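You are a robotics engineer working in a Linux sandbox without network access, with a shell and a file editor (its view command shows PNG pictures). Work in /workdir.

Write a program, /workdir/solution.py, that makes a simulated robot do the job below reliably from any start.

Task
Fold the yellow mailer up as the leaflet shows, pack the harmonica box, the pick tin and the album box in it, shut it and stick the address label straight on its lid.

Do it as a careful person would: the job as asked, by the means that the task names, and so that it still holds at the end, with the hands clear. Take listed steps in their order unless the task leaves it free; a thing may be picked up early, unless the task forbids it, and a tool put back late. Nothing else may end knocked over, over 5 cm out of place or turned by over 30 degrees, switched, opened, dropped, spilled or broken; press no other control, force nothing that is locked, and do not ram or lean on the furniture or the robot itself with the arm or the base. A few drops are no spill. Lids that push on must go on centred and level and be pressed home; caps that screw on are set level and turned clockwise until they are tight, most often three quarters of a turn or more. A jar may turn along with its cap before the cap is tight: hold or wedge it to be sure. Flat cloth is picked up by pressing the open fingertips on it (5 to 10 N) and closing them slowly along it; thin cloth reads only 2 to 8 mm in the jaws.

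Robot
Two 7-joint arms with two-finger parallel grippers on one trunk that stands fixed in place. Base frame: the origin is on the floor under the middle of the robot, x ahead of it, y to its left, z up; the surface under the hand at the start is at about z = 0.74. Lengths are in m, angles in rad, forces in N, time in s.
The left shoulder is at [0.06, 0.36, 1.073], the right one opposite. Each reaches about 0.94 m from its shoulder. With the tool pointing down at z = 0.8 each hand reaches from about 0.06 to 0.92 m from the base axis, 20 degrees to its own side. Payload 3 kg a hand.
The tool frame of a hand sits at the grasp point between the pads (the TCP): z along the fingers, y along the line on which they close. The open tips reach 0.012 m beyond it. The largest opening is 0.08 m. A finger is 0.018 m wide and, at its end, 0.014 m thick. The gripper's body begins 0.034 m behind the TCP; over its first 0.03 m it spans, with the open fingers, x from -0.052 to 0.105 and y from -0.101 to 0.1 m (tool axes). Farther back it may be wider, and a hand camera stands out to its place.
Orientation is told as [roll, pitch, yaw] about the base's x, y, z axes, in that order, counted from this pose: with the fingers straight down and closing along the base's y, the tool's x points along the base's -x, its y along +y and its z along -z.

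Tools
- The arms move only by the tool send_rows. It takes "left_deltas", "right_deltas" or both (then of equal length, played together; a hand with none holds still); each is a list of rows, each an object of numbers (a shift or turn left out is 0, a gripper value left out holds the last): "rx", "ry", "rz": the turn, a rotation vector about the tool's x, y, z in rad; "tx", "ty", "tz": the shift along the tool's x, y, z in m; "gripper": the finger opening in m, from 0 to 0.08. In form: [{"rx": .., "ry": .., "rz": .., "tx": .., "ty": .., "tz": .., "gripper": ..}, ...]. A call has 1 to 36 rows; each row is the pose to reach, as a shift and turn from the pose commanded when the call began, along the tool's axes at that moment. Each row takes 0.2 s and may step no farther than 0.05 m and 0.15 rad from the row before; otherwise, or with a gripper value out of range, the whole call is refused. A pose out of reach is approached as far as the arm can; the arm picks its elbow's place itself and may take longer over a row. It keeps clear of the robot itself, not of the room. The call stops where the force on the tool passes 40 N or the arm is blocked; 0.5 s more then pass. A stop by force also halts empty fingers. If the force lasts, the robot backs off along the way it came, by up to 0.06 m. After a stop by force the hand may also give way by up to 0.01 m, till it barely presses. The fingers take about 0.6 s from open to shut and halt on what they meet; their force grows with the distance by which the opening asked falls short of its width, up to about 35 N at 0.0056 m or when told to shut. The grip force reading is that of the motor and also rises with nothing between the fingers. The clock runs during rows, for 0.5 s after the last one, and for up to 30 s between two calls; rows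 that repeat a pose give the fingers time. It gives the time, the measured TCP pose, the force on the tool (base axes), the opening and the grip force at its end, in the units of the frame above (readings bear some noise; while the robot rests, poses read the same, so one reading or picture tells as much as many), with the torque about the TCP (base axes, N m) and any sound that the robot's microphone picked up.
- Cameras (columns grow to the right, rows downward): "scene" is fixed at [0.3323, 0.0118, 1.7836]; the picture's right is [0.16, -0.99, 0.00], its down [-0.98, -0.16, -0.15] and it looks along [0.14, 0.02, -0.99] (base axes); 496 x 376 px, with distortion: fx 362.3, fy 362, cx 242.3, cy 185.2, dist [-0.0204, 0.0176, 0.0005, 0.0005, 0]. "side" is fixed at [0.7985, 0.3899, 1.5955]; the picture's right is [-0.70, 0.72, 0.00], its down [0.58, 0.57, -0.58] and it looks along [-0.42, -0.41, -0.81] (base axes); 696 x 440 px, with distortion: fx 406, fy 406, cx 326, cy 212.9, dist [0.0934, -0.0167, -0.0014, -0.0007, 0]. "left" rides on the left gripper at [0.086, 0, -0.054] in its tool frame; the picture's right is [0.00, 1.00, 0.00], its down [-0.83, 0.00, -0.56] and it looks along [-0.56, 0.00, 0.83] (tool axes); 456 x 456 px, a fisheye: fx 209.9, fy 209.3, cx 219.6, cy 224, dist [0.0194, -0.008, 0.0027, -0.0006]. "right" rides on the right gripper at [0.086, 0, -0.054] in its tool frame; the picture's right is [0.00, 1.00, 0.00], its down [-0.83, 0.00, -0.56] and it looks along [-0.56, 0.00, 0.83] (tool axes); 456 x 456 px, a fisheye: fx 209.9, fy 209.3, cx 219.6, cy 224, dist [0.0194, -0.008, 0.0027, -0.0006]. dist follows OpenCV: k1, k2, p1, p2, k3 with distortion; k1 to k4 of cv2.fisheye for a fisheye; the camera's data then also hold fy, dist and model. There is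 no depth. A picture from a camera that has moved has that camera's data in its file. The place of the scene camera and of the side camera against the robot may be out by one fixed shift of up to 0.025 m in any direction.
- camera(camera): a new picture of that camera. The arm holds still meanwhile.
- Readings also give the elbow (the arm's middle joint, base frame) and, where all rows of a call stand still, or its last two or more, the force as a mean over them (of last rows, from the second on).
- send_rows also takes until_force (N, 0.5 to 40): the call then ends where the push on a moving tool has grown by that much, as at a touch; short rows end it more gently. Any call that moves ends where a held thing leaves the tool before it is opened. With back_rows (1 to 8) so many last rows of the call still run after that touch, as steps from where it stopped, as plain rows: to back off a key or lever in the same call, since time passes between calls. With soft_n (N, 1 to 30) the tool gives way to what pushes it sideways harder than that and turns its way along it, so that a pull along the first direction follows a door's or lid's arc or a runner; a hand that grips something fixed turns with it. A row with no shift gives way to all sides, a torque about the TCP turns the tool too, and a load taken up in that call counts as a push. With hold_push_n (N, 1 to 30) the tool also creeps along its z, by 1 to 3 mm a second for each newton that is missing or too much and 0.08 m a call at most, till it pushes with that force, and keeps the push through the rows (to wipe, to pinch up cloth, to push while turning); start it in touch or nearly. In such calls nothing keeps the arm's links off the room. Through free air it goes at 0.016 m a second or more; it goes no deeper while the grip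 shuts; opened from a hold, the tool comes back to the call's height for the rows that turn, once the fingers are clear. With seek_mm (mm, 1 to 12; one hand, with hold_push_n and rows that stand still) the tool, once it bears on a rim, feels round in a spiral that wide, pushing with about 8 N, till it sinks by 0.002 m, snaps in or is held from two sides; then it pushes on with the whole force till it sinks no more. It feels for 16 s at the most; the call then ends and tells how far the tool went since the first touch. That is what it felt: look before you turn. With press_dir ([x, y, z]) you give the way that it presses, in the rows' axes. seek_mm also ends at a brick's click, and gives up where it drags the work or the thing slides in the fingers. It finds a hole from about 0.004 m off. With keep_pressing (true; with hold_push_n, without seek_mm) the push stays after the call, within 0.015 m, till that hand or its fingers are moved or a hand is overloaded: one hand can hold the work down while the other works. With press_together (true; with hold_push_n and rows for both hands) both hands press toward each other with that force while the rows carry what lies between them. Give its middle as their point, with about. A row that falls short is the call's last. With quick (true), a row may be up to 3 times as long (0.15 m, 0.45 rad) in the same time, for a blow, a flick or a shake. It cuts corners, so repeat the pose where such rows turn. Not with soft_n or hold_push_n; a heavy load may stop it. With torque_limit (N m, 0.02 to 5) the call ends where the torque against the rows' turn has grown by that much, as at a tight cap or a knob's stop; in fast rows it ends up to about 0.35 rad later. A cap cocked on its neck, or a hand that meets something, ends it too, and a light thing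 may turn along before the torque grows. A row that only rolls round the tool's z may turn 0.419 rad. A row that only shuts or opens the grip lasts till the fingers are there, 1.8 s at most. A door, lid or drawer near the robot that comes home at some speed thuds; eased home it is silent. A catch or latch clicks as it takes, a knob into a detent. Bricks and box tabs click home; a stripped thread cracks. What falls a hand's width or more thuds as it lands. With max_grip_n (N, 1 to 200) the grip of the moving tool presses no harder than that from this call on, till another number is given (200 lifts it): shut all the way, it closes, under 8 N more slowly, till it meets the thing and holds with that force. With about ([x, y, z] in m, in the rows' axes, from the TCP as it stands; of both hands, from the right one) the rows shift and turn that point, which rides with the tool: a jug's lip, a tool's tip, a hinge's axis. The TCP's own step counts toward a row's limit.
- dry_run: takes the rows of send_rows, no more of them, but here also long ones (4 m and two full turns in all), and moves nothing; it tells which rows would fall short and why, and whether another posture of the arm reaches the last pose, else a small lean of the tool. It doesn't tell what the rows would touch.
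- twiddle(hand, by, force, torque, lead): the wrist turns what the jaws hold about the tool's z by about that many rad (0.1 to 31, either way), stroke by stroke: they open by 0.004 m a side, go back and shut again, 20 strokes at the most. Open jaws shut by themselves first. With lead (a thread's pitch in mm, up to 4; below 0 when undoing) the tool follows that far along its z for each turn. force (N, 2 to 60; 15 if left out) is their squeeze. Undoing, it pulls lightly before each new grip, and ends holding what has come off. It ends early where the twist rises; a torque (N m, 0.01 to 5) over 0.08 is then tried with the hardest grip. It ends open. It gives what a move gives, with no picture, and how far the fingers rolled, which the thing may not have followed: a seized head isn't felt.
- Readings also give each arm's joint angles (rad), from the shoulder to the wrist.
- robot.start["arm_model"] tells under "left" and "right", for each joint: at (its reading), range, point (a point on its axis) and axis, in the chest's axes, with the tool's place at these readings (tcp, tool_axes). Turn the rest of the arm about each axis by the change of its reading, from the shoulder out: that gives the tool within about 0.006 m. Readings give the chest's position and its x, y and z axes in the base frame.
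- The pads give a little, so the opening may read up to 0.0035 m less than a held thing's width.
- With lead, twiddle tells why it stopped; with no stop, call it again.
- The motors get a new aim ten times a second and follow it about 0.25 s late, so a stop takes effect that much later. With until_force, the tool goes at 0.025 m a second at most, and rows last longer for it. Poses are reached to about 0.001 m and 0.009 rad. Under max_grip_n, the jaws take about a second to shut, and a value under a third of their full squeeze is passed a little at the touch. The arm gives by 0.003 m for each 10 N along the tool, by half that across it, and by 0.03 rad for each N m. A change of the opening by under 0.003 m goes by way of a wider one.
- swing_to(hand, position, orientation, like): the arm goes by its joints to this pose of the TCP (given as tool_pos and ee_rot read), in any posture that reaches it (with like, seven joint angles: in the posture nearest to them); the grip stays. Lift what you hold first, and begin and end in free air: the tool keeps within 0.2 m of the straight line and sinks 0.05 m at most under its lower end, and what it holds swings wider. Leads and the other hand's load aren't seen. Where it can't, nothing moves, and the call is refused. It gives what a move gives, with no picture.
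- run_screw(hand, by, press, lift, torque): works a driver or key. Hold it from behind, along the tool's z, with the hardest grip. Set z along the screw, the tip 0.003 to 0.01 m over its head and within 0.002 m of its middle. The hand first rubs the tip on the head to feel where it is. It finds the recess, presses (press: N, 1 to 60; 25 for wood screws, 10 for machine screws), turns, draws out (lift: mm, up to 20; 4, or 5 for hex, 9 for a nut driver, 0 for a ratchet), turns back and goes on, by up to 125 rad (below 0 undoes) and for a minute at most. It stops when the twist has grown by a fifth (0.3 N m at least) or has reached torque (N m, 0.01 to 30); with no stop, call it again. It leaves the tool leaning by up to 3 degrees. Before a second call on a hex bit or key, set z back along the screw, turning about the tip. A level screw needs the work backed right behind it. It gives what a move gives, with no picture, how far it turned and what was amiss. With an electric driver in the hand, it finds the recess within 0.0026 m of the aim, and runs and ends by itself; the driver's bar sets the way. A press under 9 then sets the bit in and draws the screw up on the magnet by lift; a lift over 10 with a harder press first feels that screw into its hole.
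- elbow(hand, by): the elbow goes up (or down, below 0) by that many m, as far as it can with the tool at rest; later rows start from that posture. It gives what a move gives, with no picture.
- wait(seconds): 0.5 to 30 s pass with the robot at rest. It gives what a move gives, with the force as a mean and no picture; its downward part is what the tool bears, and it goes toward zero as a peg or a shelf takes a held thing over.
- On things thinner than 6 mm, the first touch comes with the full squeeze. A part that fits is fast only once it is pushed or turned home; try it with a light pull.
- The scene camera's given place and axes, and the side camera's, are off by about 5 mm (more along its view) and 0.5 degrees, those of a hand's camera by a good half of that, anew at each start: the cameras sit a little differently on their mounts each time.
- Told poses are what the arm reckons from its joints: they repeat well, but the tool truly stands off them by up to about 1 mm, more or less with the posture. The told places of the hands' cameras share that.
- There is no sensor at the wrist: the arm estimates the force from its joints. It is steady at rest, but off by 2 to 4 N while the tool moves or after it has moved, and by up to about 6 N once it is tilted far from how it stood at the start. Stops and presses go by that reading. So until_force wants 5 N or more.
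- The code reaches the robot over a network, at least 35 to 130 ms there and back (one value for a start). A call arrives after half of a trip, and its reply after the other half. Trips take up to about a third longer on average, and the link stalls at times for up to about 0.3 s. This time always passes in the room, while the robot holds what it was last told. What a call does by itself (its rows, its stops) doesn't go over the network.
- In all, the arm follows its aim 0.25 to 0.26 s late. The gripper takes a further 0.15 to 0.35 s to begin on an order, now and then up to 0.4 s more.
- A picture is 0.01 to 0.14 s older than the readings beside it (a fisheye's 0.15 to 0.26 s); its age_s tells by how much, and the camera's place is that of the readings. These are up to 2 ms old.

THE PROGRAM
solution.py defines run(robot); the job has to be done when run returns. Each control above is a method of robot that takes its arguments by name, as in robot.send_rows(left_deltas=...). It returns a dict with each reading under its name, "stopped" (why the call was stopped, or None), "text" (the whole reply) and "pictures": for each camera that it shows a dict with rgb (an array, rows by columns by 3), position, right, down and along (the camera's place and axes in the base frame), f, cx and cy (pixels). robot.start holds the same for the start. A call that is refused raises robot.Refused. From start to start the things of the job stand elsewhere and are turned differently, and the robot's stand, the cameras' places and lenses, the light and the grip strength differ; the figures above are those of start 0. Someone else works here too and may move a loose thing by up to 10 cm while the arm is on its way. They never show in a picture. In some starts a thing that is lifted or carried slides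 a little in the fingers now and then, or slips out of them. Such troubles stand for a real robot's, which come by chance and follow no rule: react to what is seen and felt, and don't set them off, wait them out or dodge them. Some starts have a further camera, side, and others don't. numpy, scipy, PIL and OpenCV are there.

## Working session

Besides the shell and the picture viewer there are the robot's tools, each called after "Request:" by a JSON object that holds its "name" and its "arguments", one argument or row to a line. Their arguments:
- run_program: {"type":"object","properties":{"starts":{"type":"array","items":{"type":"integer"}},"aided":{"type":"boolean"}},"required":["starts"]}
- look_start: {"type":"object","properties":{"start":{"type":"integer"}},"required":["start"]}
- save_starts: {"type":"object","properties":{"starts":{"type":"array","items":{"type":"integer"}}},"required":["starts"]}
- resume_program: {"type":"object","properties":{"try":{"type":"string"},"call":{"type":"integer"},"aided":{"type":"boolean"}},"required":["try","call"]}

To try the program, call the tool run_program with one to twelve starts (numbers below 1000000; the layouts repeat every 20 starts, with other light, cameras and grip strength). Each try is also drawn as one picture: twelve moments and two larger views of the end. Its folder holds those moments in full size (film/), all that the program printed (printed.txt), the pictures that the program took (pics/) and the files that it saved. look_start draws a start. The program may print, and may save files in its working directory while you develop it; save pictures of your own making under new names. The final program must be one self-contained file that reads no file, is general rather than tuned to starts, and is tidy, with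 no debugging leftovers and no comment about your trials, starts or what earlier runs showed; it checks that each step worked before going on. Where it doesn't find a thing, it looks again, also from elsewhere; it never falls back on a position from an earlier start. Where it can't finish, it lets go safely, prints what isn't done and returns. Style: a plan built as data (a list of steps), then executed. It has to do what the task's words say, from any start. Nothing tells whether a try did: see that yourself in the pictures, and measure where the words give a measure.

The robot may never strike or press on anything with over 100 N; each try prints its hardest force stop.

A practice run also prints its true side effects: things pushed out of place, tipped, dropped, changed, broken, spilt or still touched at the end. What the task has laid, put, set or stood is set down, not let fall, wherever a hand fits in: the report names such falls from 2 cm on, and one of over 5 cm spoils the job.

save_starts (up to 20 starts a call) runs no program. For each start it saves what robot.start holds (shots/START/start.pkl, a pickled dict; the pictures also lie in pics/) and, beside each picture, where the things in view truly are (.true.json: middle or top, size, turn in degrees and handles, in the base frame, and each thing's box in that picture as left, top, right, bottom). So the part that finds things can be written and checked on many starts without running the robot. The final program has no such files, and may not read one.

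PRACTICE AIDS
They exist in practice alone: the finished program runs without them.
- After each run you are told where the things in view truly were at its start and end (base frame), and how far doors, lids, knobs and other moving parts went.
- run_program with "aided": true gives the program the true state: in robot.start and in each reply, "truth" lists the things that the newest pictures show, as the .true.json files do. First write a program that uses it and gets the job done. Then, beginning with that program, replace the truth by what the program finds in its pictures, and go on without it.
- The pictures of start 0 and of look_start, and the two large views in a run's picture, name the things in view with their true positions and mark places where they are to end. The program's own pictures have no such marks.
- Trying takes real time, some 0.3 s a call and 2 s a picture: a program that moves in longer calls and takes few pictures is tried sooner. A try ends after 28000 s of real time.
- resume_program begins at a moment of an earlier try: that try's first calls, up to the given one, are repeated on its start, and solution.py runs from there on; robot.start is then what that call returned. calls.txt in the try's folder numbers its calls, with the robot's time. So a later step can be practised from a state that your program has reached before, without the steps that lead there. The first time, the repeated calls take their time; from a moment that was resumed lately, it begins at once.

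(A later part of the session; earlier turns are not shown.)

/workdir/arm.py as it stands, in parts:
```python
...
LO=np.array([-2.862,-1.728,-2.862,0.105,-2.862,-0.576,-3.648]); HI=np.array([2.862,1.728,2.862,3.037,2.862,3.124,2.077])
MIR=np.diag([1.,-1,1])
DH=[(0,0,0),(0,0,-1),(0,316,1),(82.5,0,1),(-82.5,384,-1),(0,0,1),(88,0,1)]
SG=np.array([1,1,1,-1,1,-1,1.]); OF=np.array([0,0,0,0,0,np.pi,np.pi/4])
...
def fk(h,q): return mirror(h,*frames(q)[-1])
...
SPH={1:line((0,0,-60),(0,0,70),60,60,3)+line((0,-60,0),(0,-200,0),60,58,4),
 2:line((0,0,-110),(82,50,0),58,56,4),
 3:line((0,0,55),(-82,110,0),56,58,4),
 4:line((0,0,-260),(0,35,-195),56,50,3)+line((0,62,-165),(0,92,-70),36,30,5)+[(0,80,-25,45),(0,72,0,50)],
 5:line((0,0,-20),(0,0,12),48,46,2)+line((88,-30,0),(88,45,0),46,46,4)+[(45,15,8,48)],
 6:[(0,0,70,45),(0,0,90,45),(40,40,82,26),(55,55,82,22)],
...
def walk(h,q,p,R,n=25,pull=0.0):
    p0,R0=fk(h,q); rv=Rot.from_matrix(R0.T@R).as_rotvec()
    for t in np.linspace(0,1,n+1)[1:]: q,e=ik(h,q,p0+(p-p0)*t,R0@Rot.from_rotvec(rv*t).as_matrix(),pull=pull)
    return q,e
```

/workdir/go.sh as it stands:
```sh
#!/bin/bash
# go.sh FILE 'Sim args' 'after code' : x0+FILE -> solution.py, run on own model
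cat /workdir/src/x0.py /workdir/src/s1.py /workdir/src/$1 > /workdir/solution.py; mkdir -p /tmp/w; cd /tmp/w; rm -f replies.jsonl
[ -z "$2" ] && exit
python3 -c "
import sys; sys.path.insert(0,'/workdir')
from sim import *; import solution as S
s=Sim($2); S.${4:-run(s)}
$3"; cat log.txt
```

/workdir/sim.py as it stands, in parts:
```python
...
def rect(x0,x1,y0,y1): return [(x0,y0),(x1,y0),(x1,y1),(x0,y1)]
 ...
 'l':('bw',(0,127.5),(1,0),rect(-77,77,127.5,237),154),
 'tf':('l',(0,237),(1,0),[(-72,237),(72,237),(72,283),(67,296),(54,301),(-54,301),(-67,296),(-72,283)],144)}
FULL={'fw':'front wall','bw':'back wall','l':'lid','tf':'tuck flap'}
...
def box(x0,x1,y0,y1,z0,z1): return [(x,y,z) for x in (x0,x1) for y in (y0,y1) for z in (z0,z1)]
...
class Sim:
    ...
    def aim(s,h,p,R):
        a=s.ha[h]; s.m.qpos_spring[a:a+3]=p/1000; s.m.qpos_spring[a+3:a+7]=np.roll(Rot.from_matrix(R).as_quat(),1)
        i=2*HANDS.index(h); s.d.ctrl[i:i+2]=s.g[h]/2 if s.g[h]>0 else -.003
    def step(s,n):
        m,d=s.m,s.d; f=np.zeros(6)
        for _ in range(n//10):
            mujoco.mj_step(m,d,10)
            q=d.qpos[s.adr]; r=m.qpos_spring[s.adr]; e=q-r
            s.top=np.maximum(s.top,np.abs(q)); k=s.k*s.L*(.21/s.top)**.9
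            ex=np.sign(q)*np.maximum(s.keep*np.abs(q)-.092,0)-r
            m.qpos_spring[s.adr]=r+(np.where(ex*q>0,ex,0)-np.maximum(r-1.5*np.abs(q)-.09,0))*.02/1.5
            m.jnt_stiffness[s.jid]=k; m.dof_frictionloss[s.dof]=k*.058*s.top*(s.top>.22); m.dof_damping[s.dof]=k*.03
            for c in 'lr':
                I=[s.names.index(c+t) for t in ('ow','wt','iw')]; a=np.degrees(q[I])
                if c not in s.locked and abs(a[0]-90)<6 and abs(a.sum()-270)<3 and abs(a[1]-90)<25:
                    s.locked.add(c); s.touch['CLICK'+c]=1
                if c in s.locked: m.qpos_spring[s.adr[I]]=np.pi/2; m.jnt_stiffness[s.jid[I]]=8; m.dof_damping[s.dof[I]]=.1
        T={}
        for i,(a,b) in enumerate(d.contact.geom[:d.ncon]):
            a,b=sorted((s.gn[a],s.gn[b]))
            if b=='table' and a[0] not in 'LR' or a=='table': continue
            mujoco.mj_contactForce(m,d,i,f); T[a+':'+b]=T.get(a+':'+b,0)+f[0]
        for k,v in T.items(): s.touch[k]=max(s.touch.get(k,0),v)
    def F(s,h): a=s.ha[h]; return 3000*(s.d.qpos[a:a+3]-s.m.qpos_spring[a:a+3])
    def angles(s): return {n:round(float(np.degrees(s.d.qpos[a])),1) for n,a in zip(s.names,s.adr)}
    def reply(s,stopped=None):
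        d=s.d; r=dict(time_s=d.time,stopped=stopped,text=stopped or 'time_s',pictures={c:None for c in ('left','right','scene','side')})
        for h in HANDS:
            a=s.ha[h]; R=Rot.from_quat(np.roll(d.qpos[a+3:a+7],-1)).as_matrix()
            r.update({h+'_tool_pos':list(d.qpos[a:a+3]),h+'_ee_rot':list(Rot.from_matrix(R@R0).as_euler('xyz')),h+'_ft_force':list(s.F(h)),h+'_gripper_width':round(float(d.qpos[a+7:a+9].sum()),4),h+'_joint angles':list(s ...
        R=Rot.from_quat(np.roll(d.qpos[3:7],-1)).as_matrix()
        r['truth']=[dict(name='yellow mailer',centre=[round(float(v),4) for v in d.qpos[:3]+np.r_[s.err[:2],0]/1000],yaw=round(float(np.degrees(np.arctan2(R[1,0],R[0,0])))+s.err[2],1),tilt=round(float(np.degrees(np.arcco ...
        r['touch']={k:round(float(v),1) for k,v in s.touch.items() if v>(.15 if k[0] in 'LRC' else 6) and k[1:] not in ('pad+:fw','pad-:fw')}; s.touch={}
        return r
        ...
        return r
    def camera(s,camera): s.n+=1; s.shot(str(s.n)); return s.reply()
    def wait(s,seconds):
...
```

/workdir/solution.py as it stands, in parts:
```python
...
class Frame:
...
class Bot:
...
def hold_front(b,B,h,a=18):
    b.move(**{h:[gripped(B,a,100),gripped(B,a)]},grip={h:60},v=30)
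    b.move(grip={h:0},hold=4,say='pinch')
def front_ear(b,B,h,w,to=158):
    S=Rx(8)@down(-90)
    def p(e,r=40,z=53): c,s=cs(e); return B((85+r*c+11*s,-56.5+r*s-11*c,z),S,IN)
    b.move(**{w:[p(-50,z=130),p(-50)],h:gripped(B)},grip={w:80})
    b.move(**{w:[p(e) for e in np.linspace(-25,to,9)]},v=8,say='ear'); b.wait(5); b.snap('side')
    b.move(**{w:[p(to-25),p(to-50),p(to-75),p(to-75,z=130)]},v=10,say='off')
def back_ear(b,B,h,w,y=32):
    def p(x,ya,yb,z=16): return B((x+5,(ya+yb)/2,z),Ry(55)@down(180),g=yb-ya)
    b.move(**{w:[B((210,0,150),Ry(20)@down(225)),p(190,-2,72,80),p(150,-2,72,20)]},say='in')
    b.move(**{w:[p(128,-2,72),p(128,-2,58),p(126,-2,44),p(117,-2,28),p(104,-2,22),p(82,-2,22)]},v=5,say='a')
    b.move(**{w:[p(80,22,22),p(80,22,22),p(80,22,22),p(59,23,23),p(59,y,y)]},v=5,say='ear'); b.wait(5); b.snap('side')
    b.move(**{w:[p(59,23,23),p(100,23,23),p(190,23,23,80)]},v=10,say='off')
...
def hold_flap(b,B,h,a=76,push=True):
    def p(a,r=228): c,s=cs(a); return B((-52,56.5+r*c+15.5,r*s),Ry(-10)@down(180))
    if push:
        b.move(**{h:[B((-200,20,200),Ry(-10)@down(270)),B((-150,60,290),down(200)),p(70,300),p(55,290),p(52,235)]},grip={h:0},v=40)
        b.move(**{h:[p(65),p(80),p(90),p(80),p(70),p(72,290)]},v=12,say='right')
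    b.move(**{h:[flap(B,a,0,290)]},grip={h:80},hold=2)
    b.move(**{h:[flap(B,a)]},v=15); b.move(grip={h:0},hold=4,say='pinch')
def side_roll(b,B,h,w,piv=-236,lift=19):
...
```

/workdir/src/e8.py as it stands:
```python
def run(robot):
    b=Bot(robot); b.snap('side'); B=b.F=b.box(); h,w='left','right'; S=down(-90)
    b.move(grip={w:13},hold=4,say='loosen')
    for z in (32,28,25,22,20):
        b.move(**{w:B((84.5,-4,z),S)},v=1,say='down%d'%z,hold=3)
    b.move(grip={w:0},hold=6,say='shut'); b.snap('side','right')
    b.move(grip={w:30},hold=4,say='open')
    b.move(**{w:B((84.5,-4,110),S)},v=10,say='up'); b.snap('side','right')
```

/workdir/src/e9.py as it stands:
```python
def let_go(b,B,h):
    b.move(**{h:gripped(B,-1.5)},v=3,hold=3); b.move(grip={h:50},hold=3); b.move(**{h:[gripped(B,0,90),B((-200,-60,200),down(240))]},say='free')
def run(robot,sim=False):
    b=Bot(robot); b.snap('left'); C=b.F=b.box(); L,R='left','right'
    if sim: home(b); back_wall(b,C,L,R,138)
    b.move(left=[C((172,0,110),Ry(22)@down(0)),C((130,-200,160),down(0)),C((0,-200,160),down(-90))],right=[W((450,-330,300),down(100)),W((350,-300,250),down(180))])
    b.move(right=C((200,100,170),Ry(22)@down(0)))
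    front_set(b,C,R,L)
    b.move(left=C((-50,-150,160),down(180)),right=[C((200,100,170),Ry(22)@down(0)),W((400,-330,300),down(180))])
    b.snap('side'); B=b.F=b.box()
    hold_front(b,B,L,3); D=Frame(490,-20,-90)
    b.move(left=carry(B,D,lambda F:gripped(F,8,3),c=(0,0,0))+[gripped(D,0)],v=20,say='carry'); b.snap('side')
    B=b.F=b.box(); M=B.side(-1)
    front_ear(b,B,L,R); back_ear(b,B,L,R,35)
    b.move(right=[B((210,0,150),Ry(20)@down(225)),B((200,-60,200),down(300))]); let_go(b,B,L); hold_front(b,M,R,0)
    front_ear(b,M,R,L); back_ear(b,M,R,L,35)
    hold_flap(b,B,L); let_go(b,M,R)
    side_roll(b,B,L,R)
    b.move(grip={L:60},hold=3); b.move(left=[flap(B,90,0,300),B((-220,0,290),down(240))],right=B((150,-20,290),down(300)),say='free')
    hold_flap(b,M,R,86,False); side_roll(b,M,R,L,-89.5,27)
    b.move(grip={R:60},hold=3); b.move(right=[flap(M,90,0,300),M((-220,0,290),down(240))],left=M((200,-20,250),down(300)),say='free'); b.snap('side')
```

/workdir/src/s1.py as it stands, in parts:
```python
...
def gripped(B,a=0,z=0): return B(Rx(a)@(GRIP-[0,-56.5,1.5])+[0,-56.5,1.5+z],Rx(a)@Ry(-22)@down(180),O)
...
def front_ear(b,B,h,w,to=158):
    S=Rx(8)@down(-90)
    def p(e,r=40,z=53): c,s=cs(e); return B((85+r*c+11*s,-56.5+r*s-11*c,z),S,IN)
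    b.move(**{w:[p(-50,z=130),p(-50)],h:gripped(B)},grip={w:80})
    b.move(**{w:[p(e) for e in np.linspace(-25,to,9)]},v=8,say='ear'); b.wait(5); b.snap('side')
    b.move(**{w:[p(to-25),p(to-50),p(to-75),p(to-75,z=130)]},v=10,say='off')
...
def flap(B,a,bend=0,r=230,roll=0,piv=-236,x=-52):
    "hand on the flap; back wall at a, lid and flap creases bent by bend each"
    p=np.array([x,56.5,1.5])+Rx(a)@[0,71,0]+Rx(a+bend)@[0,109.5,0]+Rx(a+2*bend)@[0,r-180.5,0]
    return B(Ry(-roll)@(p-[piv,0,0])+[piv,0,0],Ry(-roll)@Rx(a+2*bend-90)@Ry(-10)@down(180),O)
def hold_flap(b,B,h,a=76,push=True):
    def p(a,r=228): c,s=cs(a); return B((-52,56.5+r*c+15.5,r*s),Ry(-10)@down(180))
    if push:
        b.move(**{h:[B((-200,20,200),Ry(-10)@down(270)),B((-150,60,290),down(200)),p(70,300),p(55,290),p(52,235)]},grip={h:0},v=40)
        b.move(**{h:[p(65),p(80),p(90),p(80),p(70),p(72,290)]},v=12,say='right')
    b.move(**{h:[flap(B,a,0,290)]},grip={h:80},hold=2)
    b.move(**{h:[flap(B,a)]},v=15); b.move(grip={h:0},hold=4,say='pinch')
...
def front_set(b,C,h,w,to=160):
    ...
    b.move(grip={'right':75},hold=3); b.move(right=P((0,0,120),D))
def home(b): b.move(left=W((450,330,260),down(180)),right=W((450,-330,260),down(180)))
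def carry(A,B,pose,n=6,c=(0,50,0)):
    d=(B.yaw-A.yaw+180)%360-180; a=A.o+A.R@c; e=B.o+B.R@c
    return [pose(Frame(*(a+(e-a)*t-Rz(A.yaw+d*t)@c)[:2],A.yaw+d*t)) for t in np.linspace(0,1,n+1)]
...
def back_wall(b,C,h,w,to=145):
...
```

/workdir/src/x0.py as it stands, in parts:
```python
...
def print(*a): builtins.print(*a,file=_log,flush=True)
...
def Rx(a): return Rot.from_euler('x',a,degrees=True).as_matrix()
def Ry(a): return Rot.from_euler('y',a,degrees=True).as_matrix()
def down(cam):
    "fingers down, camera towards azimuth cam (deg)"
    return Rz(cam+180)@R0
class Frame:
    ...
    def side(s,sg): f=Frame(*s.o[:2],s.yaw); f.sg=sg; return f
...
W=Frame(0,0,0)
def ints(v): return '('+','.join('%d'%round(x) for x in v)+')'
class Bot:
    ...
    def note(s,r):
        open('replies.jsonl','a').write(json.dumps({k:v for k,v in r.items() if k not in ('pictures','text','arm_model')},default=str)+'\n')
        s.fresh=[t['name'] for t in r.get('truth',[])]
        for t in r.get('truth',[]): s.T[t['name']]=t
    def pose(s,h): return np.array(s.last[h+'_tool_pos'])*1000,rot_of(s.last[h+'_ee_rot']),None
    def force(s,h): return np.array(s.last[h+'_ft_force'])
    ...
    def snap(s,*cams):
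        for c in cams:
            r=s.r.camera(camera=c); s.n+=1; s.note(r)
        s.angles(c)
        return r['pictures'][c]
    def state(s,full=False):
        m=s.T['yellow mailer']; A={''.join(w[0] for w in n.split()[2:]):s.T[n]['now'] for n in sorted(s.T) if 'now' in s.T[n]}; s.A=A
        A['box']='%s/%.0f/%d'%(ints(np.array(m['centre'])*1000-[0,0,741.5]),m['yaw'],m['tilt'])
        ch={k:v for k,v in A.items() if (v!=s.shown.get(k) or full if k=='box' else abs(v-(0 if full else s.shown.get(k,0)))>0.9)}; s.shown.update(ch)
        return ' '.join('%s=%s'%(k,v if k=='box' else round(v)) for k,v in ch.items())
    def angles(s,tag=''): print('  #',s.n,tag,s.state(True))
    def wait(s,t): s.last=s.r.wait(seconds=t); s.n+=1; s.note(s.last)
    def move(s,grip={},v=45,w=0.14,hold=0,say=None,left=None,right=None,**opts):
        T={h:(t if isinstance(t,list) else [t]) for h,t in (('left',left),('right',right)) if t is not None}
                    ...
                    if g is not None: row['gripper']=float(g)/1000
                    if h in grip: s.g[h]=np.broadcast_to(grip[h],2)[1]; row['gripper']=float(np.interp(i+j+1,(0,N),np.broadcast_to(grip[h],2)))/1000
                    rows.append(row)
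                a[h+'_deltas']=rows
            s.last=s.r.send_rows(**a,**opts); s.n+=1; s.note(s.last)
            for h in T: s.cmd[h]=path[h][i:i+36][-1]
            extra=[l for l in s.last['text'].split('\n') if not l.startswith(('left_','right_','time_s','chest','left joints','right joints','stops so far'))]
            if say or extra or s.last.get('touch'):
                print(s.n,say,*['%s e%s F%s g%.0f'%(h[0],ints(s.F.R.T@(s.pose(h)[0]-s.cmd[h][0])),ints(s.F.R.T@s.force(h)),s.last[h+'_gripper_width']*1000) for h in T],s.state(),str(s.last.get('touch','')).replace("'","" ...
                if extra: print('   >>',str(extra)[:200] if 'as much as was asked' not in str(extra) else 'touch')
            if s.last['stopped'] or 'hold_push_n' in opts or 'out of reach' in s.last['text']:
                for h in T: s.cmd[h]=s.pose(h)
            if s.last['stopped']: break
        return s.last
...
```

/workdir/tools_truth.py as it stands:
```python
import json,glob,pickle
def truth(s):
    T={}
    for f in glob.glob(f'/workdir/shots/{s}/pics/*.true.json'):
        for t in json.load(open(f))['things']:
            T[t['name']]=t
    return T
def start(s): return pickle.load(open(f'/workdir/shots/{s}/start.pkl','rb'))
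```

```bash
cd /workdir && python3 - <<'E'
s=open('src/x0.py').read()
a=s.index("                print(s.n,say,*['%s e%s"); b=s.index("                if extra: print")
s=s[:a]+'''                def tell(h):
                    e=s.F.R.T@(s.pose(h)[0]-s.cmd[h][0]); f=s.F.R.T@s.force(h)
                    return ((h[0]+' e'+ints(e)+' F'+ints(f)+' ') if np.abs(e).max()>1.6 or np.abs(f).max()>5.5 else '')+('%sg%.0f '%(h[0],s.last[h+'_gripper_width']*1000) if h in grip and abs(s.last[h+'_gripper_width']*1000-s.g[h])>1.5 else '')
                txt=(''.join(map(tell,T))+s.state()+' '+str(s.last.get('touch') or '').replace("'","").replace(': ',' ')).strip()
                if txt: print(s.n,say or '',txt)
'''+s[b:]
s=s.replace("def angles(s,tag=''): print('  #',s.n,tag,s.state(True))","def angles(s,tag=''):\n        t=s.state()\n        if t: print('  #',s.n,t)")
open('src/x0.py','w').write(s)
s=open('sim.py').read()
s=s.replace("T[a+':'+b]=T.get(a+':'+b,0)+f[0]","a=a[0]+'f' if a[1:4] in ('tip','pad') else a[0]+'sh' if a[1:4]=='sha' else a; T[a+':'+b]=T.get(a+':'+b,0)+f[0]")
s=s.replace("if v>(.15 if k[0] in 'LRC' else 6) and k[1:] not in ('pad+:fw','pad-:fw')}","if v>(5 if k[1:3]=='f:' else .15 if k[0] in 'LRC' else 6) and not (k[1:] in ('f:fw','f:tf') and v>50)}")
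open('sim.py','w').write(s)
s=open('src/e9.py').read()
s=s.replace("if sim: home(b); back_wall(b,C,L,R,138)","if sim: home(b)")
open('src/e9.py','w').write(s)
E
time ./go.sh e9.py "450,-10,180,ang=dict(fw=72,bw=86)" "" "run(s,1)" | cut -c1-200
```

```text
  # 1 bw=78 fw=68 box=(450,-10,0)/180/0
6 hold r e(0,0,5) F(0,0,16) riw=1 rwt=-1 box=(450,-10,0)/-180/0 {Rf:riw 16.2}
7 push fw=131 box=(450,-12,0)/179/0 {Rf:riw 16.3}
8 over fw=157 lfe=-18 rfe=-18 box=(450,-13,0)/179/0 {Lf:fw 5.3, rfe:row 25.0, lfe:low 25.0, Rf:riw 16.2}
11 off fw=92 lfe=-6 rfe=-6 {rfe:row 15.5, lfe:low 15.5, Rf:riw 16.3}
12 off riw=0 rwt=0
16 pinch lg2 fw=87
17 carry fw=90 box=(490,-20,0)/-90/0
20 ear rfe=159 box=(489,-20,0)/-90/0 {KIN ((-47, 5, 5, 24), 0.0)}
23 off rfe=92 box=(490,-20,0)/-90/0 {KIN ((-47, 5, 5, 0), 0.0)}
25 a bw=86 rbe=91 box=(491,-18,0)/-89/0
26 ear bw=66 rbe=141 box=(492,-19,0)/-89/0
29 off rbe=81 box=(490,-20,0)/-90/0
33 free fw=91
35 pinch rg2 fw=90
37 ear lfe=159 box=(489,-20,0)/-90/0
40 off lfe=92 box=(490,-20,0)/-90/0
42 a bw=87 lbe=91 box=(491,-22,0)/-91/0
43 ear bw=67 lbe=141 box=(492,-22,0)/-91/0
46 off lbe=82 box=(490,-21,0)/-90/0
48 right bw=85 {Lsh:tf 1.4}
51 pinch l e(0,1,2) F(0,2,7) bw=75 tf=2 box=(489,-20,0)/-90/0 {Lsh:tf 45.9}
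52  fw=92 {Lsh:tf 45.3}
53  bw=70 fw=87 lbe=80 lfe=90 l=3 rbe=80 rfe=90 tf=4 box=(474,-24,0)/-90/0 {Lsh:tf 41.6}
54 free bw=71 fw=85 l=2 tf=3 box=(474,-33,1)/-90/1
55 lift l e(85,9,-42) F(0,2,10) r e(-34,-13,58) F(0,0,0) bw=78 rfe=89 tf=2 box=(482,-33,0)/-90/0 {Lsh:tf 22.7}
   >> ['FORCE STOP left row 3']
56 under lfe=89 box=(488,-37,0)/-90/0
58 down l e(0,-1,-3) F(0,0,0) bw=81 lbe=80 l=0 rbe=79 tf=0 box=(487,-29,0)/-98/0 {Lsh:tf 0.2}
61 right l e(0,-1,-3) F(0,0,0)
65 roll box=(487,-28,0)/-98/0
66 roll box=(488,-28,0)/-98/0 {KIN ((12, 5, 5, 5), 0.0)}
67 roll box=(488,-29,0)/-98/0 {KIN ((-11, 8, 5, 4), 0.0)}
68 roll rbe=77 rfe=88 box=(489,-29,0)/-98/0 {KIN ((-11, 8, 5, 0), 0.0)}
69 shut rbe=81 rfe=92 box=(488,-28,0)/-98/0 {KIN ((-9, 8, 5, 0), 0.0)}
71 open rbe=79 rfe=90 box=(488,-29,0)/-98/0 {KIN ((-9, 8, 5, 0), 0.0)}
72 up {KIN ((-9, 5, 5, 4), 0.0)}
75  l e(0,-1,-3) F(0,0,0)  {KIN ((-9, 5, 5, 0), 0.0)}
76 free l e(0,-1,-3) F(0,0,0)  {KIN ((0, 5, 5, 0), 0.0)}
79 pinch r e(0,0,3) F(1,1,9) bw=85 l=1 box=(487,-39,0)/-91/0 {Rsh:tf 44.5}
80 lift l e(0,-1,-3) F(0,0,0) r e(0,0,2) F(0,1,5) bw=74 l=3 rfe=88 row=15 tf=8 box=(468,-78,23)/-89/15 {Rsh:tf 45.0}
81 under l e(0,-1,-3) F(0,0,0) row=14 tf=7 box=(464,-77,21)/-88/14 {Rsh:tf 38.6}
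83 down l e(0,-1,-3) F(0,0,0) r e(1,1,6) F(3,2,18) bw=80 row=2 tf=2 box=(490,-13,0)/-90/0 {Rsh:tf 81.6}
85 arc l e(0,-1,-3) F(0,0,0) l=2 box=(489,-10,0)/-90/0 {Rsh:tf 30.6}
86 right r e(0,0,4) F(0,-1,13) bw=91 l=7 row=1 tf=0 box=(498,-9,0)/-90/0 {Rsh:tf 36.3}
88 open l e(0,-1,-3) F(0,0,0) lbe=79 rbe=78 box=(498,-1,0)/-90/0 {Rsh:tf 29.3}
89 roll l e(0,-1,-3) F(0,0,0) l=6 box=(496,1,0)/-90/0 {Rsh:tf 7.3}
90 roll l e(0,0,-3) F(0,0,0) fw=82 lfe=110 box=(497,-1,0)/-90/0
91 roll l e(0,0,-3) F(0,0,0) fw=79 rbe=76 box=(497,-2,0)/-90/0
92 roll l e(0,0,-3) F(0,0,0) bw=92 tf=-2 box=(497,-3,0)/-90/0 {Rf:tf 47.5, Rsh:tf 7.8}
93 roll l e(0,0,-3) F(0,0,0) l=7 {Rsh:tf 4.5}
94 shut l e(-4,-1,-2) F(-10,-1,2) lg3 lfe=99 l=9 box=(498,-9,1)/-87/0 {Lf:lfe 70.0, Lwrist:tf 2.3}
96 open l e(0,-1,-3) F(0,0,0) fw=82 lbe=78 lfe=97 l=7 rbe=75 box=(498,-3,0)/-90/0 {Rsh:tf 8.3}
97 up l e(0,-1,-3) F(0,-1,0) fw=78 lfe=92 l=6 tf=1 box=(497,-1,0)/-90/0 {Rsh:tf 16.0, Lblock:tf 3.7}
101 free l e(0,-1,-3) F(0,0,0) bw=84 l=0 tf=0 box=(495,-1,0)/-91/0
real	0m42.943s
user	0m42.860s
sys	0m0.099s
```

```bash
cd /workdir && python3 - <<'E'
from tools_truth import *
import numpy as np
np.set_printoptions(precision=2,suppress=True,linewidth=200)
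for s in range(20):
    S=start(s); T=truth(s)
    f=lambda n:('%4d %4d %4d'%(T[n]['centre'][0]*1000,T[n]['centre'][1]*1000,T[n]['yaw']) if n in T else ' '*14)
    print('%2d'%s,'|'.join(f(n) for n in ('yellow mailer','label feeder','harmonica box','pick tin','album box')),S.get('chest position',S.get('chest_position'))[2],S['arm_model']['right']['joints'][1]['point'] if 'joints' in S['arm_model']['right'] else '')
print(S['arm_model']['right'].keys(), [k for k in S if 'chest' in k])
E
```

```text
 0  486   79  138| 566  345  -90| 305 -247    3| 629 -180   91| 439 -325   93 1.0729 
 1  459    9  -38|              | 386 -168  -25| 546 -204  -79| 712 -227   42 1.073 
 2  391  -49  -60|              | 348 -404   33| 615 -410 -127| 470 -348   33 1.0729 
 3  516  -26 -126| 731  301 -102| 535 -255  -48| 701 -116 -154| 653 -228  143 1.0732 
 4  411  -15  -78| 624  264 -105| 450 -306 -100| 270 -259  -56| 363 -315   69 1.073 
 5  469  -60  -79| 719  336  -66| 501 -264   -2| 604 -207 -173| 703 -240 -152 1.073 
 6  372    4  -77| 634  316  -66| 613 -150   16| 328 -285 -117| 627 -249  -71 1.073 
 7  490  -28  -89| 631  279 -113| 500 -288 -164| 346 -234  135| 612 -252   78 1.0731 
 8  405   11  -77|              | 384 -247   91| 498 -278  -19| 676 -143   86 1.073 
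 9  471   91  -97| 674  327  -70| 318 -183   88| 459 -188 -125| 380 -203  -91 1.0729 
10  495 -134   50| 712  134  -82| 560 -349  170| 741 -255   37| 708 -463  -13 1.073 
11  405  -75  -74| 699  311 -103| 440 -340  -53| 581 -326   -7| 683 -221 -171 1.0731 
12  378   45  -81| 642  341 -102| 280 -198   88| 373 -245  -75| 607 -138  108 1.0728 
13  495  -75   21| 698  280  -91| 377 -292   28| 587 -252  121| 699 -215   92 1.073 
14  559   24   20| 738  298  -79| 431 -228   -3| 763 -146   -1| 612 -251   49 1.073 
15  398   -8 -107|              | 515 -247   14| 359 -203  179| 643 -247  -13 1.0732 
16  414   11  -85| 707  354  -64| 434 -235  177| 651 -257  -10| 572 -180  -75 1.0731 
17  448   53 -112| 634  285  -59| 428 -271  -15| 285 -248   53| 563 -213   16 1.0731 
18  526   64   17| 616  395  -90| 321 -216   88| 579 -152 -101| 706 -223  113 1.073 
19  480  -84    9|              | 302 -297   80| 480 -298  -98| 603 -323  -30 1.0731 
dict_keys(['at', 'range', 'point', 'axis', 'slides', 'tcp', 'tool_axes']) ['chest position', 'chest axes']
```

View /workdir/v/scenes0.png

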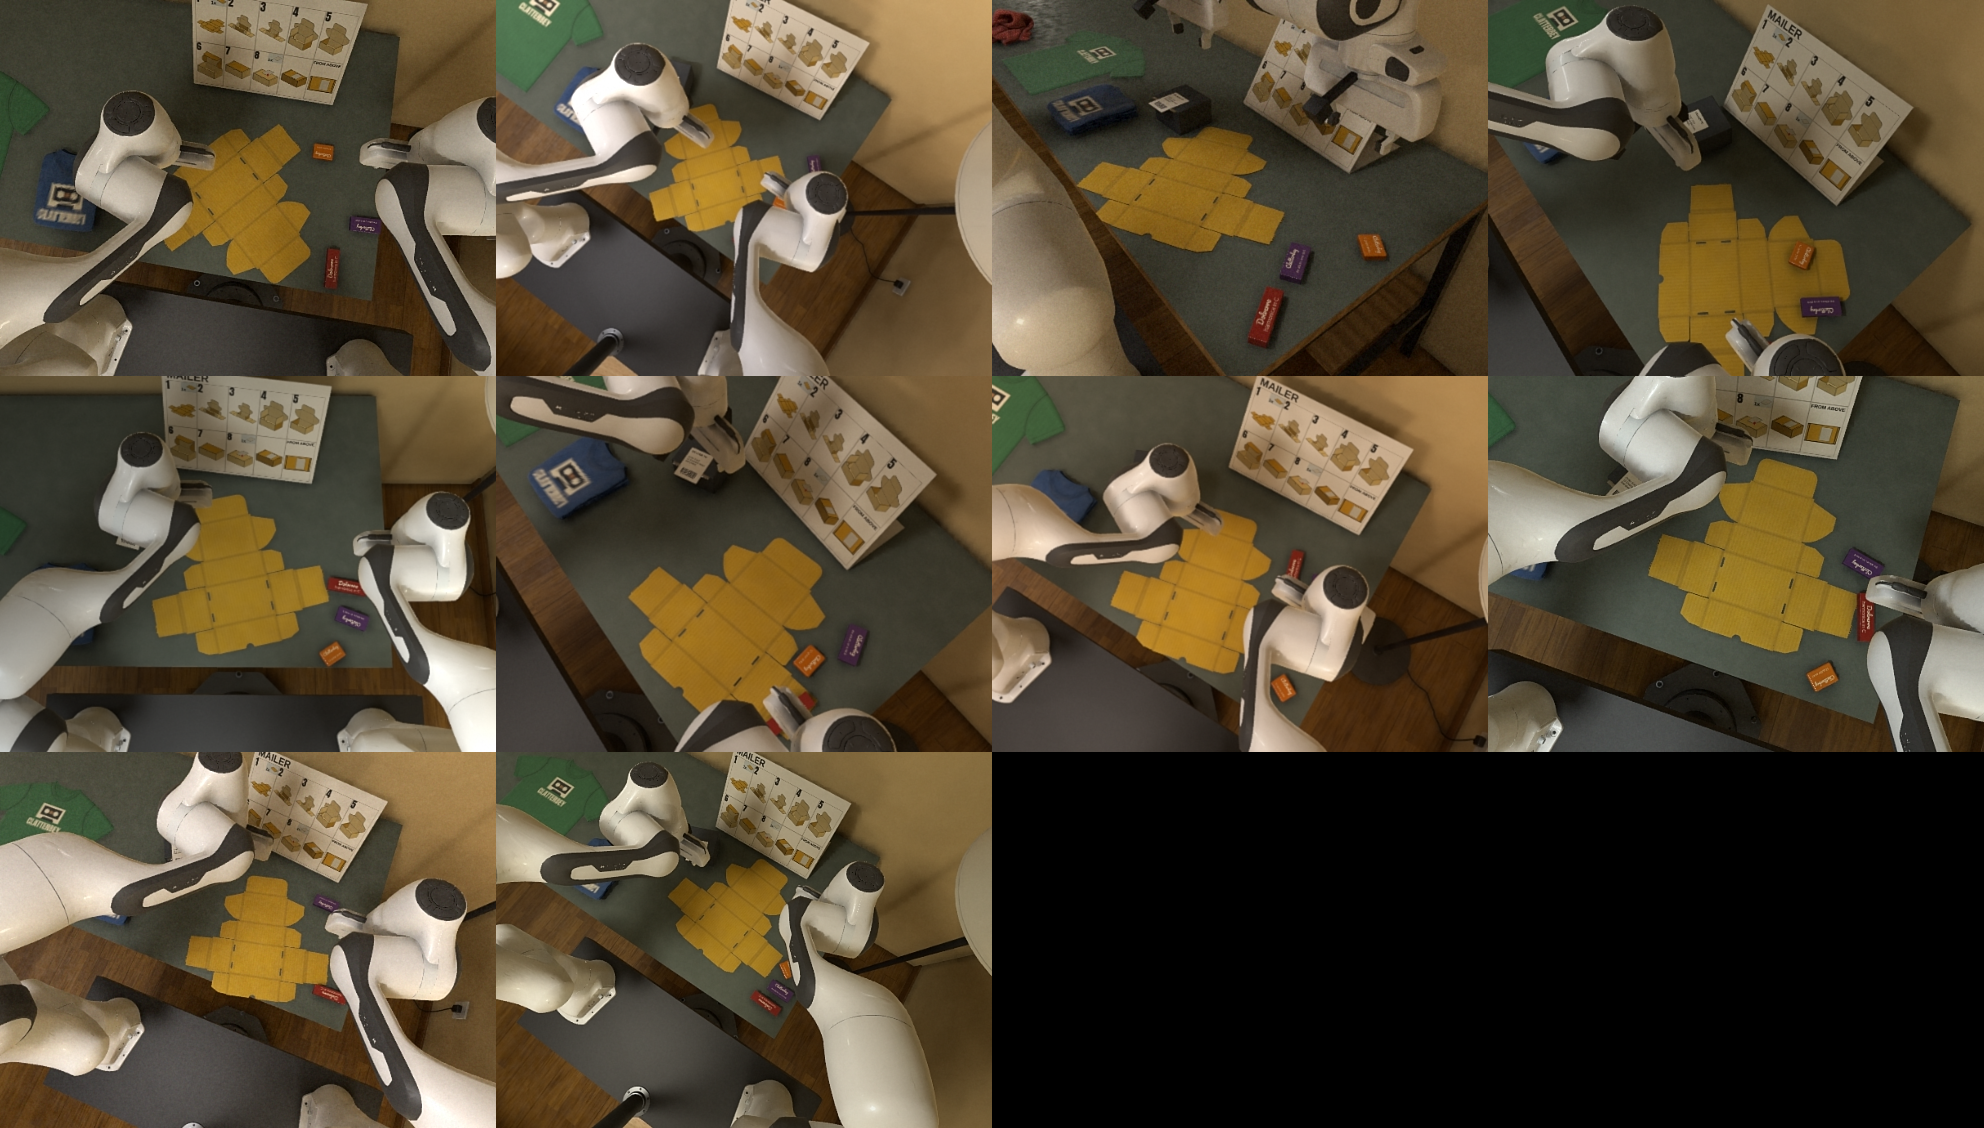

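```bash
cd /workdir && cat > barm.py <<'E'
"batch arm model; rec() records the rows of a stage, scan() tests them at many box poses"
import numpy as np, arm
from scipy.spatial.transform import Rotation as Rot
from arm import LO,HI,MIR,DH,SG,OF,SPH
def frames(q):
    t=SG*q+OF; n=len(q); p=np.tile([60,-360,1073.],(n,1)); x,y,z=[np.tile(v,(n,1)) for v in np.eye(3)]; P=[];R=[]
    for (a,d,al),u in zip(DH+[(0,207,0)],[*t.T,np.full(n,.75*np.pi)]):
        p=p+x*a
        if al: y,z=al*z,-al*y
        p=p+z*d; c,s=np.cos(u)[:,None],np.sin(u)[:,None]; x,y=c*x+s*y,c*y-s*x; P.append(p); R.append(np.stack([x,y,z],-1))
    return np.stack(P,1),np.stack(R,1)
def ik(h,q,p,R,it=3):
    if h=='left': p,R=p@MIR,MIR@R@MIR
    for k in range(it+1):
        P,F=frames(q); e=np.c_[(p-P[:,7])/1000,np.cross(F[:,7],R,axis=1).sum(2)*.15]
        if k==it or np.abs(e).max()<2e-4: break
        Z=F[:,:7,:,2]*SG[:,None]; J=np.concatenate([np.cross(Z,P[:,7:]-P[:,:7])/1000,Z*.3],2)
        dq=(J@np.linalg.solve(J.transpose(0,2,1)@J+1e-5*np.eye(6),e[...,None]))[...,0]
        q=q+dq*np.minimum(1,.4/(np.abs(dq).max(1,keepdims=True)+1e-9))
    return q,np.abs(e).max(1)*1000
S=np.array([(k,*s) for k,L in SPH.items() for s in L],float); SK=S[:,0].astype(int)
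def spheres(h,q):
    P,F=frames(q); X=P[:,SK]+(F[:,SK]@S[:,1:4,None])[...,0]; return X if h=='right' else X@MIR
def gap(ql,qr):
    A,B=spheres('left',ql),spheres('right',qr)
    D=np.sqrt(np.maximum((A*A).sum(2)[:,:,None]+(B*B).sum(2)[:,None]-2*A@B.transpose(0,2,1),0))-S[:,4,None]-S[:,4]
    k=D.reshape(len(A),-1).argmin(1); return D.min((1,2)),(SK[k//len(S)]+1)*10+SK[k%len(S)]+1
def swivel(q,deg):
    "same tool pose, elbow turned outward by deg"
    q=np.array([q],float); P,F=frames(q); p,R=P[:,7],F[:,7]
    def ang(q):
        P,_=frames(q); a=P[0,5]-P[0,0]; a/=np.linalg.norm(a); e=P[0,3]-P[0,0]; o=np.cross(a,[0,0,1.]); o/=np.linalg.norm(o); return np.degrees(np.arctan2(e@o,e@np.cross(o,a)))
    for _ in range(400):
        d=deg-ang(q)
        if abs(d)<.5: break
        P,F=frames(q); Z=F[0,:7,:,2]*SG[:,None]; J=np.c_[np.cross(Z,P[0,7]-P[0,:7])/1000,Z]; n=np.linalg.svd(J.T)[2][-1]*.02
        if (ang(q+n)-ang(q))*d<0: n=-n
        q=ik('right',q+n,p,R)[0]
    return q[0]
R0=np.diag([-1.,1,-1]); HANDS=('left','right')
Q0=arm.walk('right',np.array([0.082,-0.208,0.08,2.29,0.019,1.058,0.152]),np.array([450,-330,1012.]),R0)[0]
class Rec:
    "fake robot that only records poses"
    def __init__(s):
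        s.cmd={h:arm.fk(h,Q0) for h in HANDS}; s.rows=[]; s.n=0; s.start=s.reply()
    def reply(s):
        d=dict(stopped=None,text='time_s',pictures={c:None for c in ('left','right','scene','side')},truth=[dict(name='yellow mailer',centre=[0,0,.7415],yaw=0,tilt=0)])
        for h in HANDS: d.update({h+'_tool_pos':list(s.cmd[h][0]/1000),h+'_ee_rot':list(Rot.from_matrix(s.cmd[h][1]@R0).as_euler('xyz')),h+'_ft_force':[0,0,0],h+'_gripper_width':.08,h+'_grip_force':0})
        return d
    def send_rows(s,left_deltas=None,right_deltas=None,**k):
        s.n+=1; D={h:r for h,r in (('left',left_deltas),('right',right_deltas)) if r}; c0=dict(s.cmd)
        for i in range(len(list(D.values())[0])):
            for h,r in D.items():
                r=r[i]; p,R=c0[h]; s.cmd[h]=(p+R@[r.get(a,0)*1000 for a in ('tx','ty','tz')],R@Rot.from_rotvec([r.get(a,0) for a in ('rx','ry','rz')]).as_matrix())
            if not s.rows or any(np.abs(s.cmd[h][0]-s.rows[-1][1][h][0]).max()>8 or np.abs(s.cmd[h][1]-s.rows[-1][1][h][1]).max()>.03 for h in HANDS): s.rows.append((s.n,dict(s.cmd)))
        return s.reply()
    def camera(s,camera): s.n+=1; return s.reply()
    def wait(s,seconds): s.n+=1; return s.reply()
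def scan(recs,sw=(0,)):
    "-> per (rec,swivel): gap, links, call, min q6, call, limit margin, joint, call, elbow |y|"
    L=[r.rows for r in recs for _ in sw]; q0=np.array([swivel(Q0,a) for a in sw]*len(recs)); q={h:q0 for h in HANDS}; n=len(L)
    O=np.zeros((n,9)); O[:,[0,3,5]]=999
    for i in range(max(map(len,L))):
        row=[r[min(i,len(r)-1)] for r in L]; c=np.array([r[0] for r in row])
        for h in HANDS:
            q[h],e=ik(h,q[h],np.array([r[1][h][0] for r in row]),np.array([r[1][h][1] for r in row])); sg=1 if h=='right' else -1
            k=q[h][:,5]<O[:,3]; O[k,3:5]=np.c_[q[h][:,5],c*sg][k]
            m=np.minimum(q[h]-LO,HI-q[h]); m[e>5]=-9; k=m.min(1)<O[:,5]; O[k,5:8]=np.c_[m.min(1),m.argmin(1)+1,c*sg][k]
            O[:,8]=np.maximum(O[:,8],-frames(q[h])[0][:,3,1])
        g,l=gap(q['left'],q['right']); k=g<O[:,0]; O[k,:3]=np.c_[g,l,c][k]
    return O.reshape(len(recs),len(sw),9)
def show(O,tags):
    for t,o in zip(tags,O): print('%-18s'%str(t),' | '.join('gap%4d (%d)@%-3d q6 %5.2f@%-4d lim %5.2f j%d@%-4d e%d'%tuple(v) for v in o))
E
python3 - <<'E'
s=open('/workdir/sim.py').read()
s=s.replace("[(-72,237),(72,237),(72,283),(67,296),(54,301),(-54,301),(-67,296),(-72,283)]","rect(-70,70,237,301)")
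s=s.replace("    def camera(s,camera)","""    def swing_to(s,hand,position,orientation,like):
        s.n+=1; q1=arm.ik(hand,like,np.array(position)*1000,Rot.from_euler('xyz',orientation).as_matrix()@R0,it=100)[0]; q0=s.q[hand]
        for t in np.linspace(0,1,60): s.cmd[hand]=arm.fk(hand,q0+(q1-q0)*t); s.aim(hand,*s.cmd[hand]); s.step(20)
        s.q[hand]=q1; s.step(200); return s.reply()
    def camera(s,camera)""")
open('/workdir/sim.py','w').write(s)
E
cd /tmp/w; cat > k2.py <<'E'
import sys; sys.path.insert(0,'/workdir')
from barm import Rec,scan,show
import solution as S; from solution import Bot,Frame,down,Ry
tags=[(x,y,yaw) for x,y,yaw in ((430,-20,-90),(490,-20,-90),(550,-20,-90),(490,-120,-90),(490,80,-90),(490,-20,-78),(490,-20,-65),(430,-20,-78))]
for name in ('ears','roll'):
    R=[]
    for t in tags:
        r=Rec(); b=Bot(r); B=Frame(*t); R.append(r)
        if name=='ears': S.hold_front(b,B,'left',0); S.front_ear(b,B,'left','right'); S.back_ear(b,B,'left','right')
        else: S.hold_flap(b,B,'left',80,False); S.side_roll(b,B,'left','right')
    print(name); show(scan(R,(0,25)),tags)
E
time python3 k2.py
```

```text
ears
(430, -20, -90)    gap  34 (88)@4   q6  0.12@3    lim -9.00 j1@3    e421 | gap  34 (88)@4   q6 -0.10@-3   lim -0.13 j1@-3   e499
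(490, -20, -90)    gap  34 (88)@4   q6  0.11@4    lim  0.19 j4@3    e424 | gap  34 (88)@4   q6  0.02@4    lim -0.04 j1@-3   e491
(550, -20, -90)    gap  34 (88)@4   q6  0.14@4    lim  0.31 j4@3    e425 | gap  34 (88)@4   q6  0.12@3    lim  0.01 j1@-3   e489
(490, -120, -90)   gap  34 (88)@4   q6 -0.01@4    lim  0.06 j4@3    e440 | gap  34 (88)@4   q6 -0.06@3    lim -0.38 j1@-1   e489
(490, 80, -90)     gap  34 (88)@4   q6  0.23@4    lim  0.26 j4@-1   e415 | gap  34 (88)@4   q6  0.06@-3   lim  0.28 j4@-1   e502
(490, -20, -78)    gap  34 (88)@4   q6  0.06@3    lim  0.24 j4@3    e408 | gap  34 (88)@4   q6 -0.11@-3   lim -0.28 j1@-3   e490
(490, -20, -65)    gap   9 (55)@4   q6 -0.13@-1   lim  0.27 j4@-1   e366 | gap  29 (88)@4   q6 -0.21@-3   lim -0.59 j1@-3   e489
(430, -20, -78)    gap  34 (88)@4   q6  0.04@4    lim  0.08 j4@3    e413 | gap  34 (88)@4   q6 -0.23@-3   lim -0.38 j1@-3   e496
roll
(430, -20, -90)    gap  31 (85)@16  q6  0.26@16   lim  0.22 j4@4    e379 | gap  37 (88)@21  q6 -0.06@14   lim -0.67 j1@17   e676
(490, -20, -90)    gap  37 (88)@21  q6  0.32@16   lim  0.37 j4@4    e377 | gap  37 (88)@21  q6  0.07@14   lim -0.59 j1@21   e664
(550, -20, -90)    gap  31 (55)@21  q6  0.40@15   lim  0.39 j4@1    e395 | gap  37 (88)@21  q6  0.20@14   lim -0.59 j1@21   e631
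(490, -120, -90)   gap  12 (85)@16  q6  0.30@17   lim  0.37 j4@4    e413 | gap  30 (55)@21  q6  0.17@15   lim -0.21 j1@17   e672
(490, 80, -90)     gap  37 (88)@21  q6  0.31@15   lim  0.38 j4@4    e363 | gap  37 (88)@21  q6  0.02@14   lim -0.96 j1@21   e634
(490, -20, -78)    gap  22 (85)@16  q6  0.38@16   lim  0.39 j4@1    e395 | gap  36 (55)@21  q6  0.28@15   lim -0.50 j1@17   e618
(490, -20, -65)    gap   3 (85)@16  q6  0.40@17   lim  0.39 j4@1    e407 | gap  37 (88)@21  q6  0.42@16   lim -0.30 j1@17   e585
(430, -20, -78)    gap  21 (85)@16  q6  0.30@16   lim  0.38 j4@4    e376 | gap  37 (88)@21  q6  0.16@15   lim -0.54 j1@17   e649
real	0m1.817s
user	0m1.810s
sys	0m0.125s
```

```bash
cd /workdir && python3 - <<'E'
import barm; print(barm.swivel(barm.Q0,0).round(3))
q=', '.join('%.2f'%v for v in barm.swivel(barm.Q0,0))
s=open('src/s1.py').read()
s=s.replace("S=Rx(8)@down(-90)","S=down(-90)")
s=s.replace("def home(b): b.move(left=W((450,330,260),down(180)),right=W((450,-330,260),down(180)))","""def home(b,hands=HANDS):
    for h in hands:
        b.last=b.r.swing_to(hand=h,position=[.45,.33 if h=='left' else -.33,1.012],orientation=[0,0,0],like=[%s]); b.n+=1; b.note(b.last); b.cmd[h]=W((450,330 if h=='left' else -330,260),down(180))
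        if np.abs(np.array(b.last[h+'_joint angles'])-[%s]).max()>.1: print('home',h,b.last[h+'_joint angles'],b.pose(h)[0])"""%(q,q))
open('src/s1.py','w').write(s)
open('src/e9.py','w').write('''def let_go(b,B,h):
    b.move(**{h:gripped(B,-1.5)},v=3,hold=3); b.move(grip={h:50},hold=3); b.move(**{h:[gripped(B,0,90),B((-250,-60,220),down(220))]},say='free'); home(b,[h])
def run(robot,sim=False):
    b=Bot(robot); b.snap('left'); C=b.F=b.box(); L,R='left','right'
    if not sim: b.move(left=C((172,0,150),Ry(22)@down(0)))
    home(b)
    b.move(right=C((200,100,170),Ry(22)@down(0)))
    front_set(b,C,R,L)
    b.move(right=C((200,100,170),Ry(22)@down(0))); home(b)
    b.move(left=[C((0,-200,200),down(-90)),C((-50,-150,160),down(180))])
    b.snap('side'); B=b.F=b.box()
    hold_front(b,B,L,3); D=Frame(490,-20,-90)
    b.move(left=carry(B,D,lambda F:gripped(F,8,3),c=(0,0,0))+[gripped(D,0)],v=20,say='carry'); let_go(b,D,L); b.snap('side')
    B=b.F=b.box(); M=B.side(-1); hold_front(b,M,R,0)
    front_ear(b,M,R,L); back_ear(b,M,R,L,35)
    b.move(left=M((250,0,200),Ry(20)@down(225))); home(b,[L]); let_go(b,M,R); hold_front(b,B,L,0)
    front_ear(b,B,L,R); back_ear(b,B,L,R,35)
    b.move(right=B((250,0,200),Ry(20)@down(225))); home(b,[R])
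    hold_flap(b,M,R); let_go(b,B,L)
    side_roll(b,M,R,L)
    b.move(grip={R:60},hold=3); b.move(right=[flap(M,90,0,300),M((-250,0,290),down(240))],left=M((220,-20,200),down(270)),say='free'); home(b)
    hold_flap(b,B,L,86,False); side_roll(b,B,L,R,-89.5,27)
    b.move(grip={L:60},hold=3); b.move(left=[flap(B,90,0,300),B((-250,0,290),down(240))],right=B((220,-20,200),down(270)),say='free'); home(b); b.snap('side')
''')
s=open('src/s1.py').read()
s=s.replace("    if push:\n        b.move(**{h:[B((-200,20,200),Ry(-10)@down(270)),B((-150,60,290),down(200)),p(70,300)","    b.move(**{h:B((-200,30,300),down(220))})\n    if push:\n        b.move(**{h:[p(70,300)")
open('src/s1.py','w').write(s)
E
time ./go.sh e9.py "450,-10,180,ang=dict(fw=72,bw=86)" "" "run(s,1)" | cut -c1-200
```

```text
[ 0.064 -0.401  0.013  2.651  0.006  0.891  0.072]
  # 1 bw=78 fw=68 box=(450,-10,0)/180/0
6 hold r e(0,0,5) F(0,0,16) riw=1 rwt=-1 box=(450,-10,0)/-180/0 {Rf:riw 16.2}
7 push fw=131 box=(450,-12,0)/179/0 {Rf:riw 16.3}
8 over fw=157 lfe=-18 rfe=-18 box=(450,-13,0)/179/0 {Lf:fw 5.3, rfe:row 25.0, lfe:low 25.0, Rf:riw 16.2}
11 off fw=92 lfe=-6 rfe=-6 {rfe:row 15.5, lfe:low 15.5, Rf:riw 16.2}
12 off riw=0 rwt=0
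19 pinch lg2 fw=87
20 carry fw=90 box=(490,-20,0)/-90/0
23 free fw=91
27 pinch rg2 fw=90
29 ear lfe=158 box=(489,-21,0)/-90/0
32 off lfe=91 box=(490,-21,0)/-90/0
34 a bw=86 lbe=90 box=(491,-23,0)/-91/0
35 ear bw=67 lbe=140 box=(492,-22,0)/-91/0
38 off lbe=81 box=(490,-21,0)/-90/0
43 free fw=91
46 pinch lg2 fw=90
48 ear rfe=158 box=(489,-21,0)/-90/0
51 off rfe=91 box=(490,-21,0)/-90/0
53 a bw=87 rbe=91 box=(491,-19,0)/-89/0
54 ear bw=67 rbe=141 box=(492,-19,0)/-89/0
57 off rbe=82 box=(490,-20,0)/-90/0
62 right bw=85 {Rsh:tf 1.8}
65 pinch rg2 bw=76
68 free fw=91
70 lift bw=82 row=1 box=(497,-36,70)/-90/18
71 under box=(498,-39,68)/-90/17
73 down r e(2,0,3) F(5,1,8) bw=84 lbe=83 liw=5 low=51 lwt=6 row=0 tf=1 box=(490,-27,3)/-90/2
75 arc bw=82 lbe=89 liw=4 low=87 lwt=4 box=(490,-26,1)/-90/1
76 right bw=89 liw=2 llw=-1 low=89 lwt=3 l=4 tf=4 box=(486,-22,1)/-90/1
78 open liw=10 llw=0 lwt=32 box=(484,-25,1)/-90/1 {Lf:liw 6.6}
79 roll lwt=40
80 roll bw=90 liw=8 lwt=63
81 roll l e(0,0,2) F(-1,0,7) liw=38 lwt=80 l=3 box=(484,-24,1)/-90/0 {Lf:liw 6.6, fw:lwt 23.3}
82 roll l e(0,0,2) F(1,0,5) liw=68 low=88 lwt=81 {fw:lwt 19.9, Lf:liw 5.5}
83 roll lfe=90 liw=93 box=(484,-21,0)/-90/0 {fw:lwt 16.9}
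84 shut lg9 fw=89 liw=90 low=90 lwt=91 box=(484,-22,0)/-90/0 {CLICKl 1.0, Lf:low 38.3, Lf:liw 37.0}
86 open box=(486,-22,0)/-90/0
87 up box=(489,-21,1)/-90/1 {Lblock:tf 1.6}
91 free bw=88 l=0 tf=0 box=(488,-21,0)/-91/0
97 pinch lg2 bw=85 box=(488,-22,0)/-90/0
98 lift bw=84 box=(497,-10,38)/-90/26
99 under box=(496,-9,37)/-90/26
101 down l e(-1,0,2) F(-4,1,7) rbe=84 riw=5 row=52 rwt=5 tf=1 box=(489,-16,4)/-90/3
103 arc l=-1 rbe=90 riw=4 row=88 rwt=4 box=(489,-17,2)/-91/1
104 right bw=89 l=4 riw=3 row=90 tf=4 box=(486,-21,1)/-90/1
106 open riw=10 rwt=34 box=(484,-18,1)/-90/1 {Rf:riw 6.2}
107 roll rwt=41
108 roll bw=90 riw=8 rwt=64 box=(484,-18,1)/-90/0
109 roll r e(0,0,2) F(0,0,6) l=3 riw=14 row=89 rwt=99 {Rf:riw 5.4, rbe:rwt 6.4}
110 roll r e(0,0,2) F(-1,0,6) riw=45 box=(484,-19,0)/-90/0 {rfe:rwt 6.6, rbe:rwt 10.7, Rf:riw 5.7}
111 roll rfe=90 riw=73 box=(484,-20,0)/-90/0 {rbe:rwt 8.4}
112 shut rg9 riw=90 row=90 rwt=91 {CLICKr 1.0, Rf:row 38.3, Rf:riw 38.3}
114 open box=(485,-21,0)/-90/0
115 up box=(488,-22,1)/-90/1 {Rblock:tf 1.7}
119 free l=0 tf=0 box=(487,-21,0)/-89/0
real	0m34.561s
user	0m34.575s
sys	0m0.135s
```

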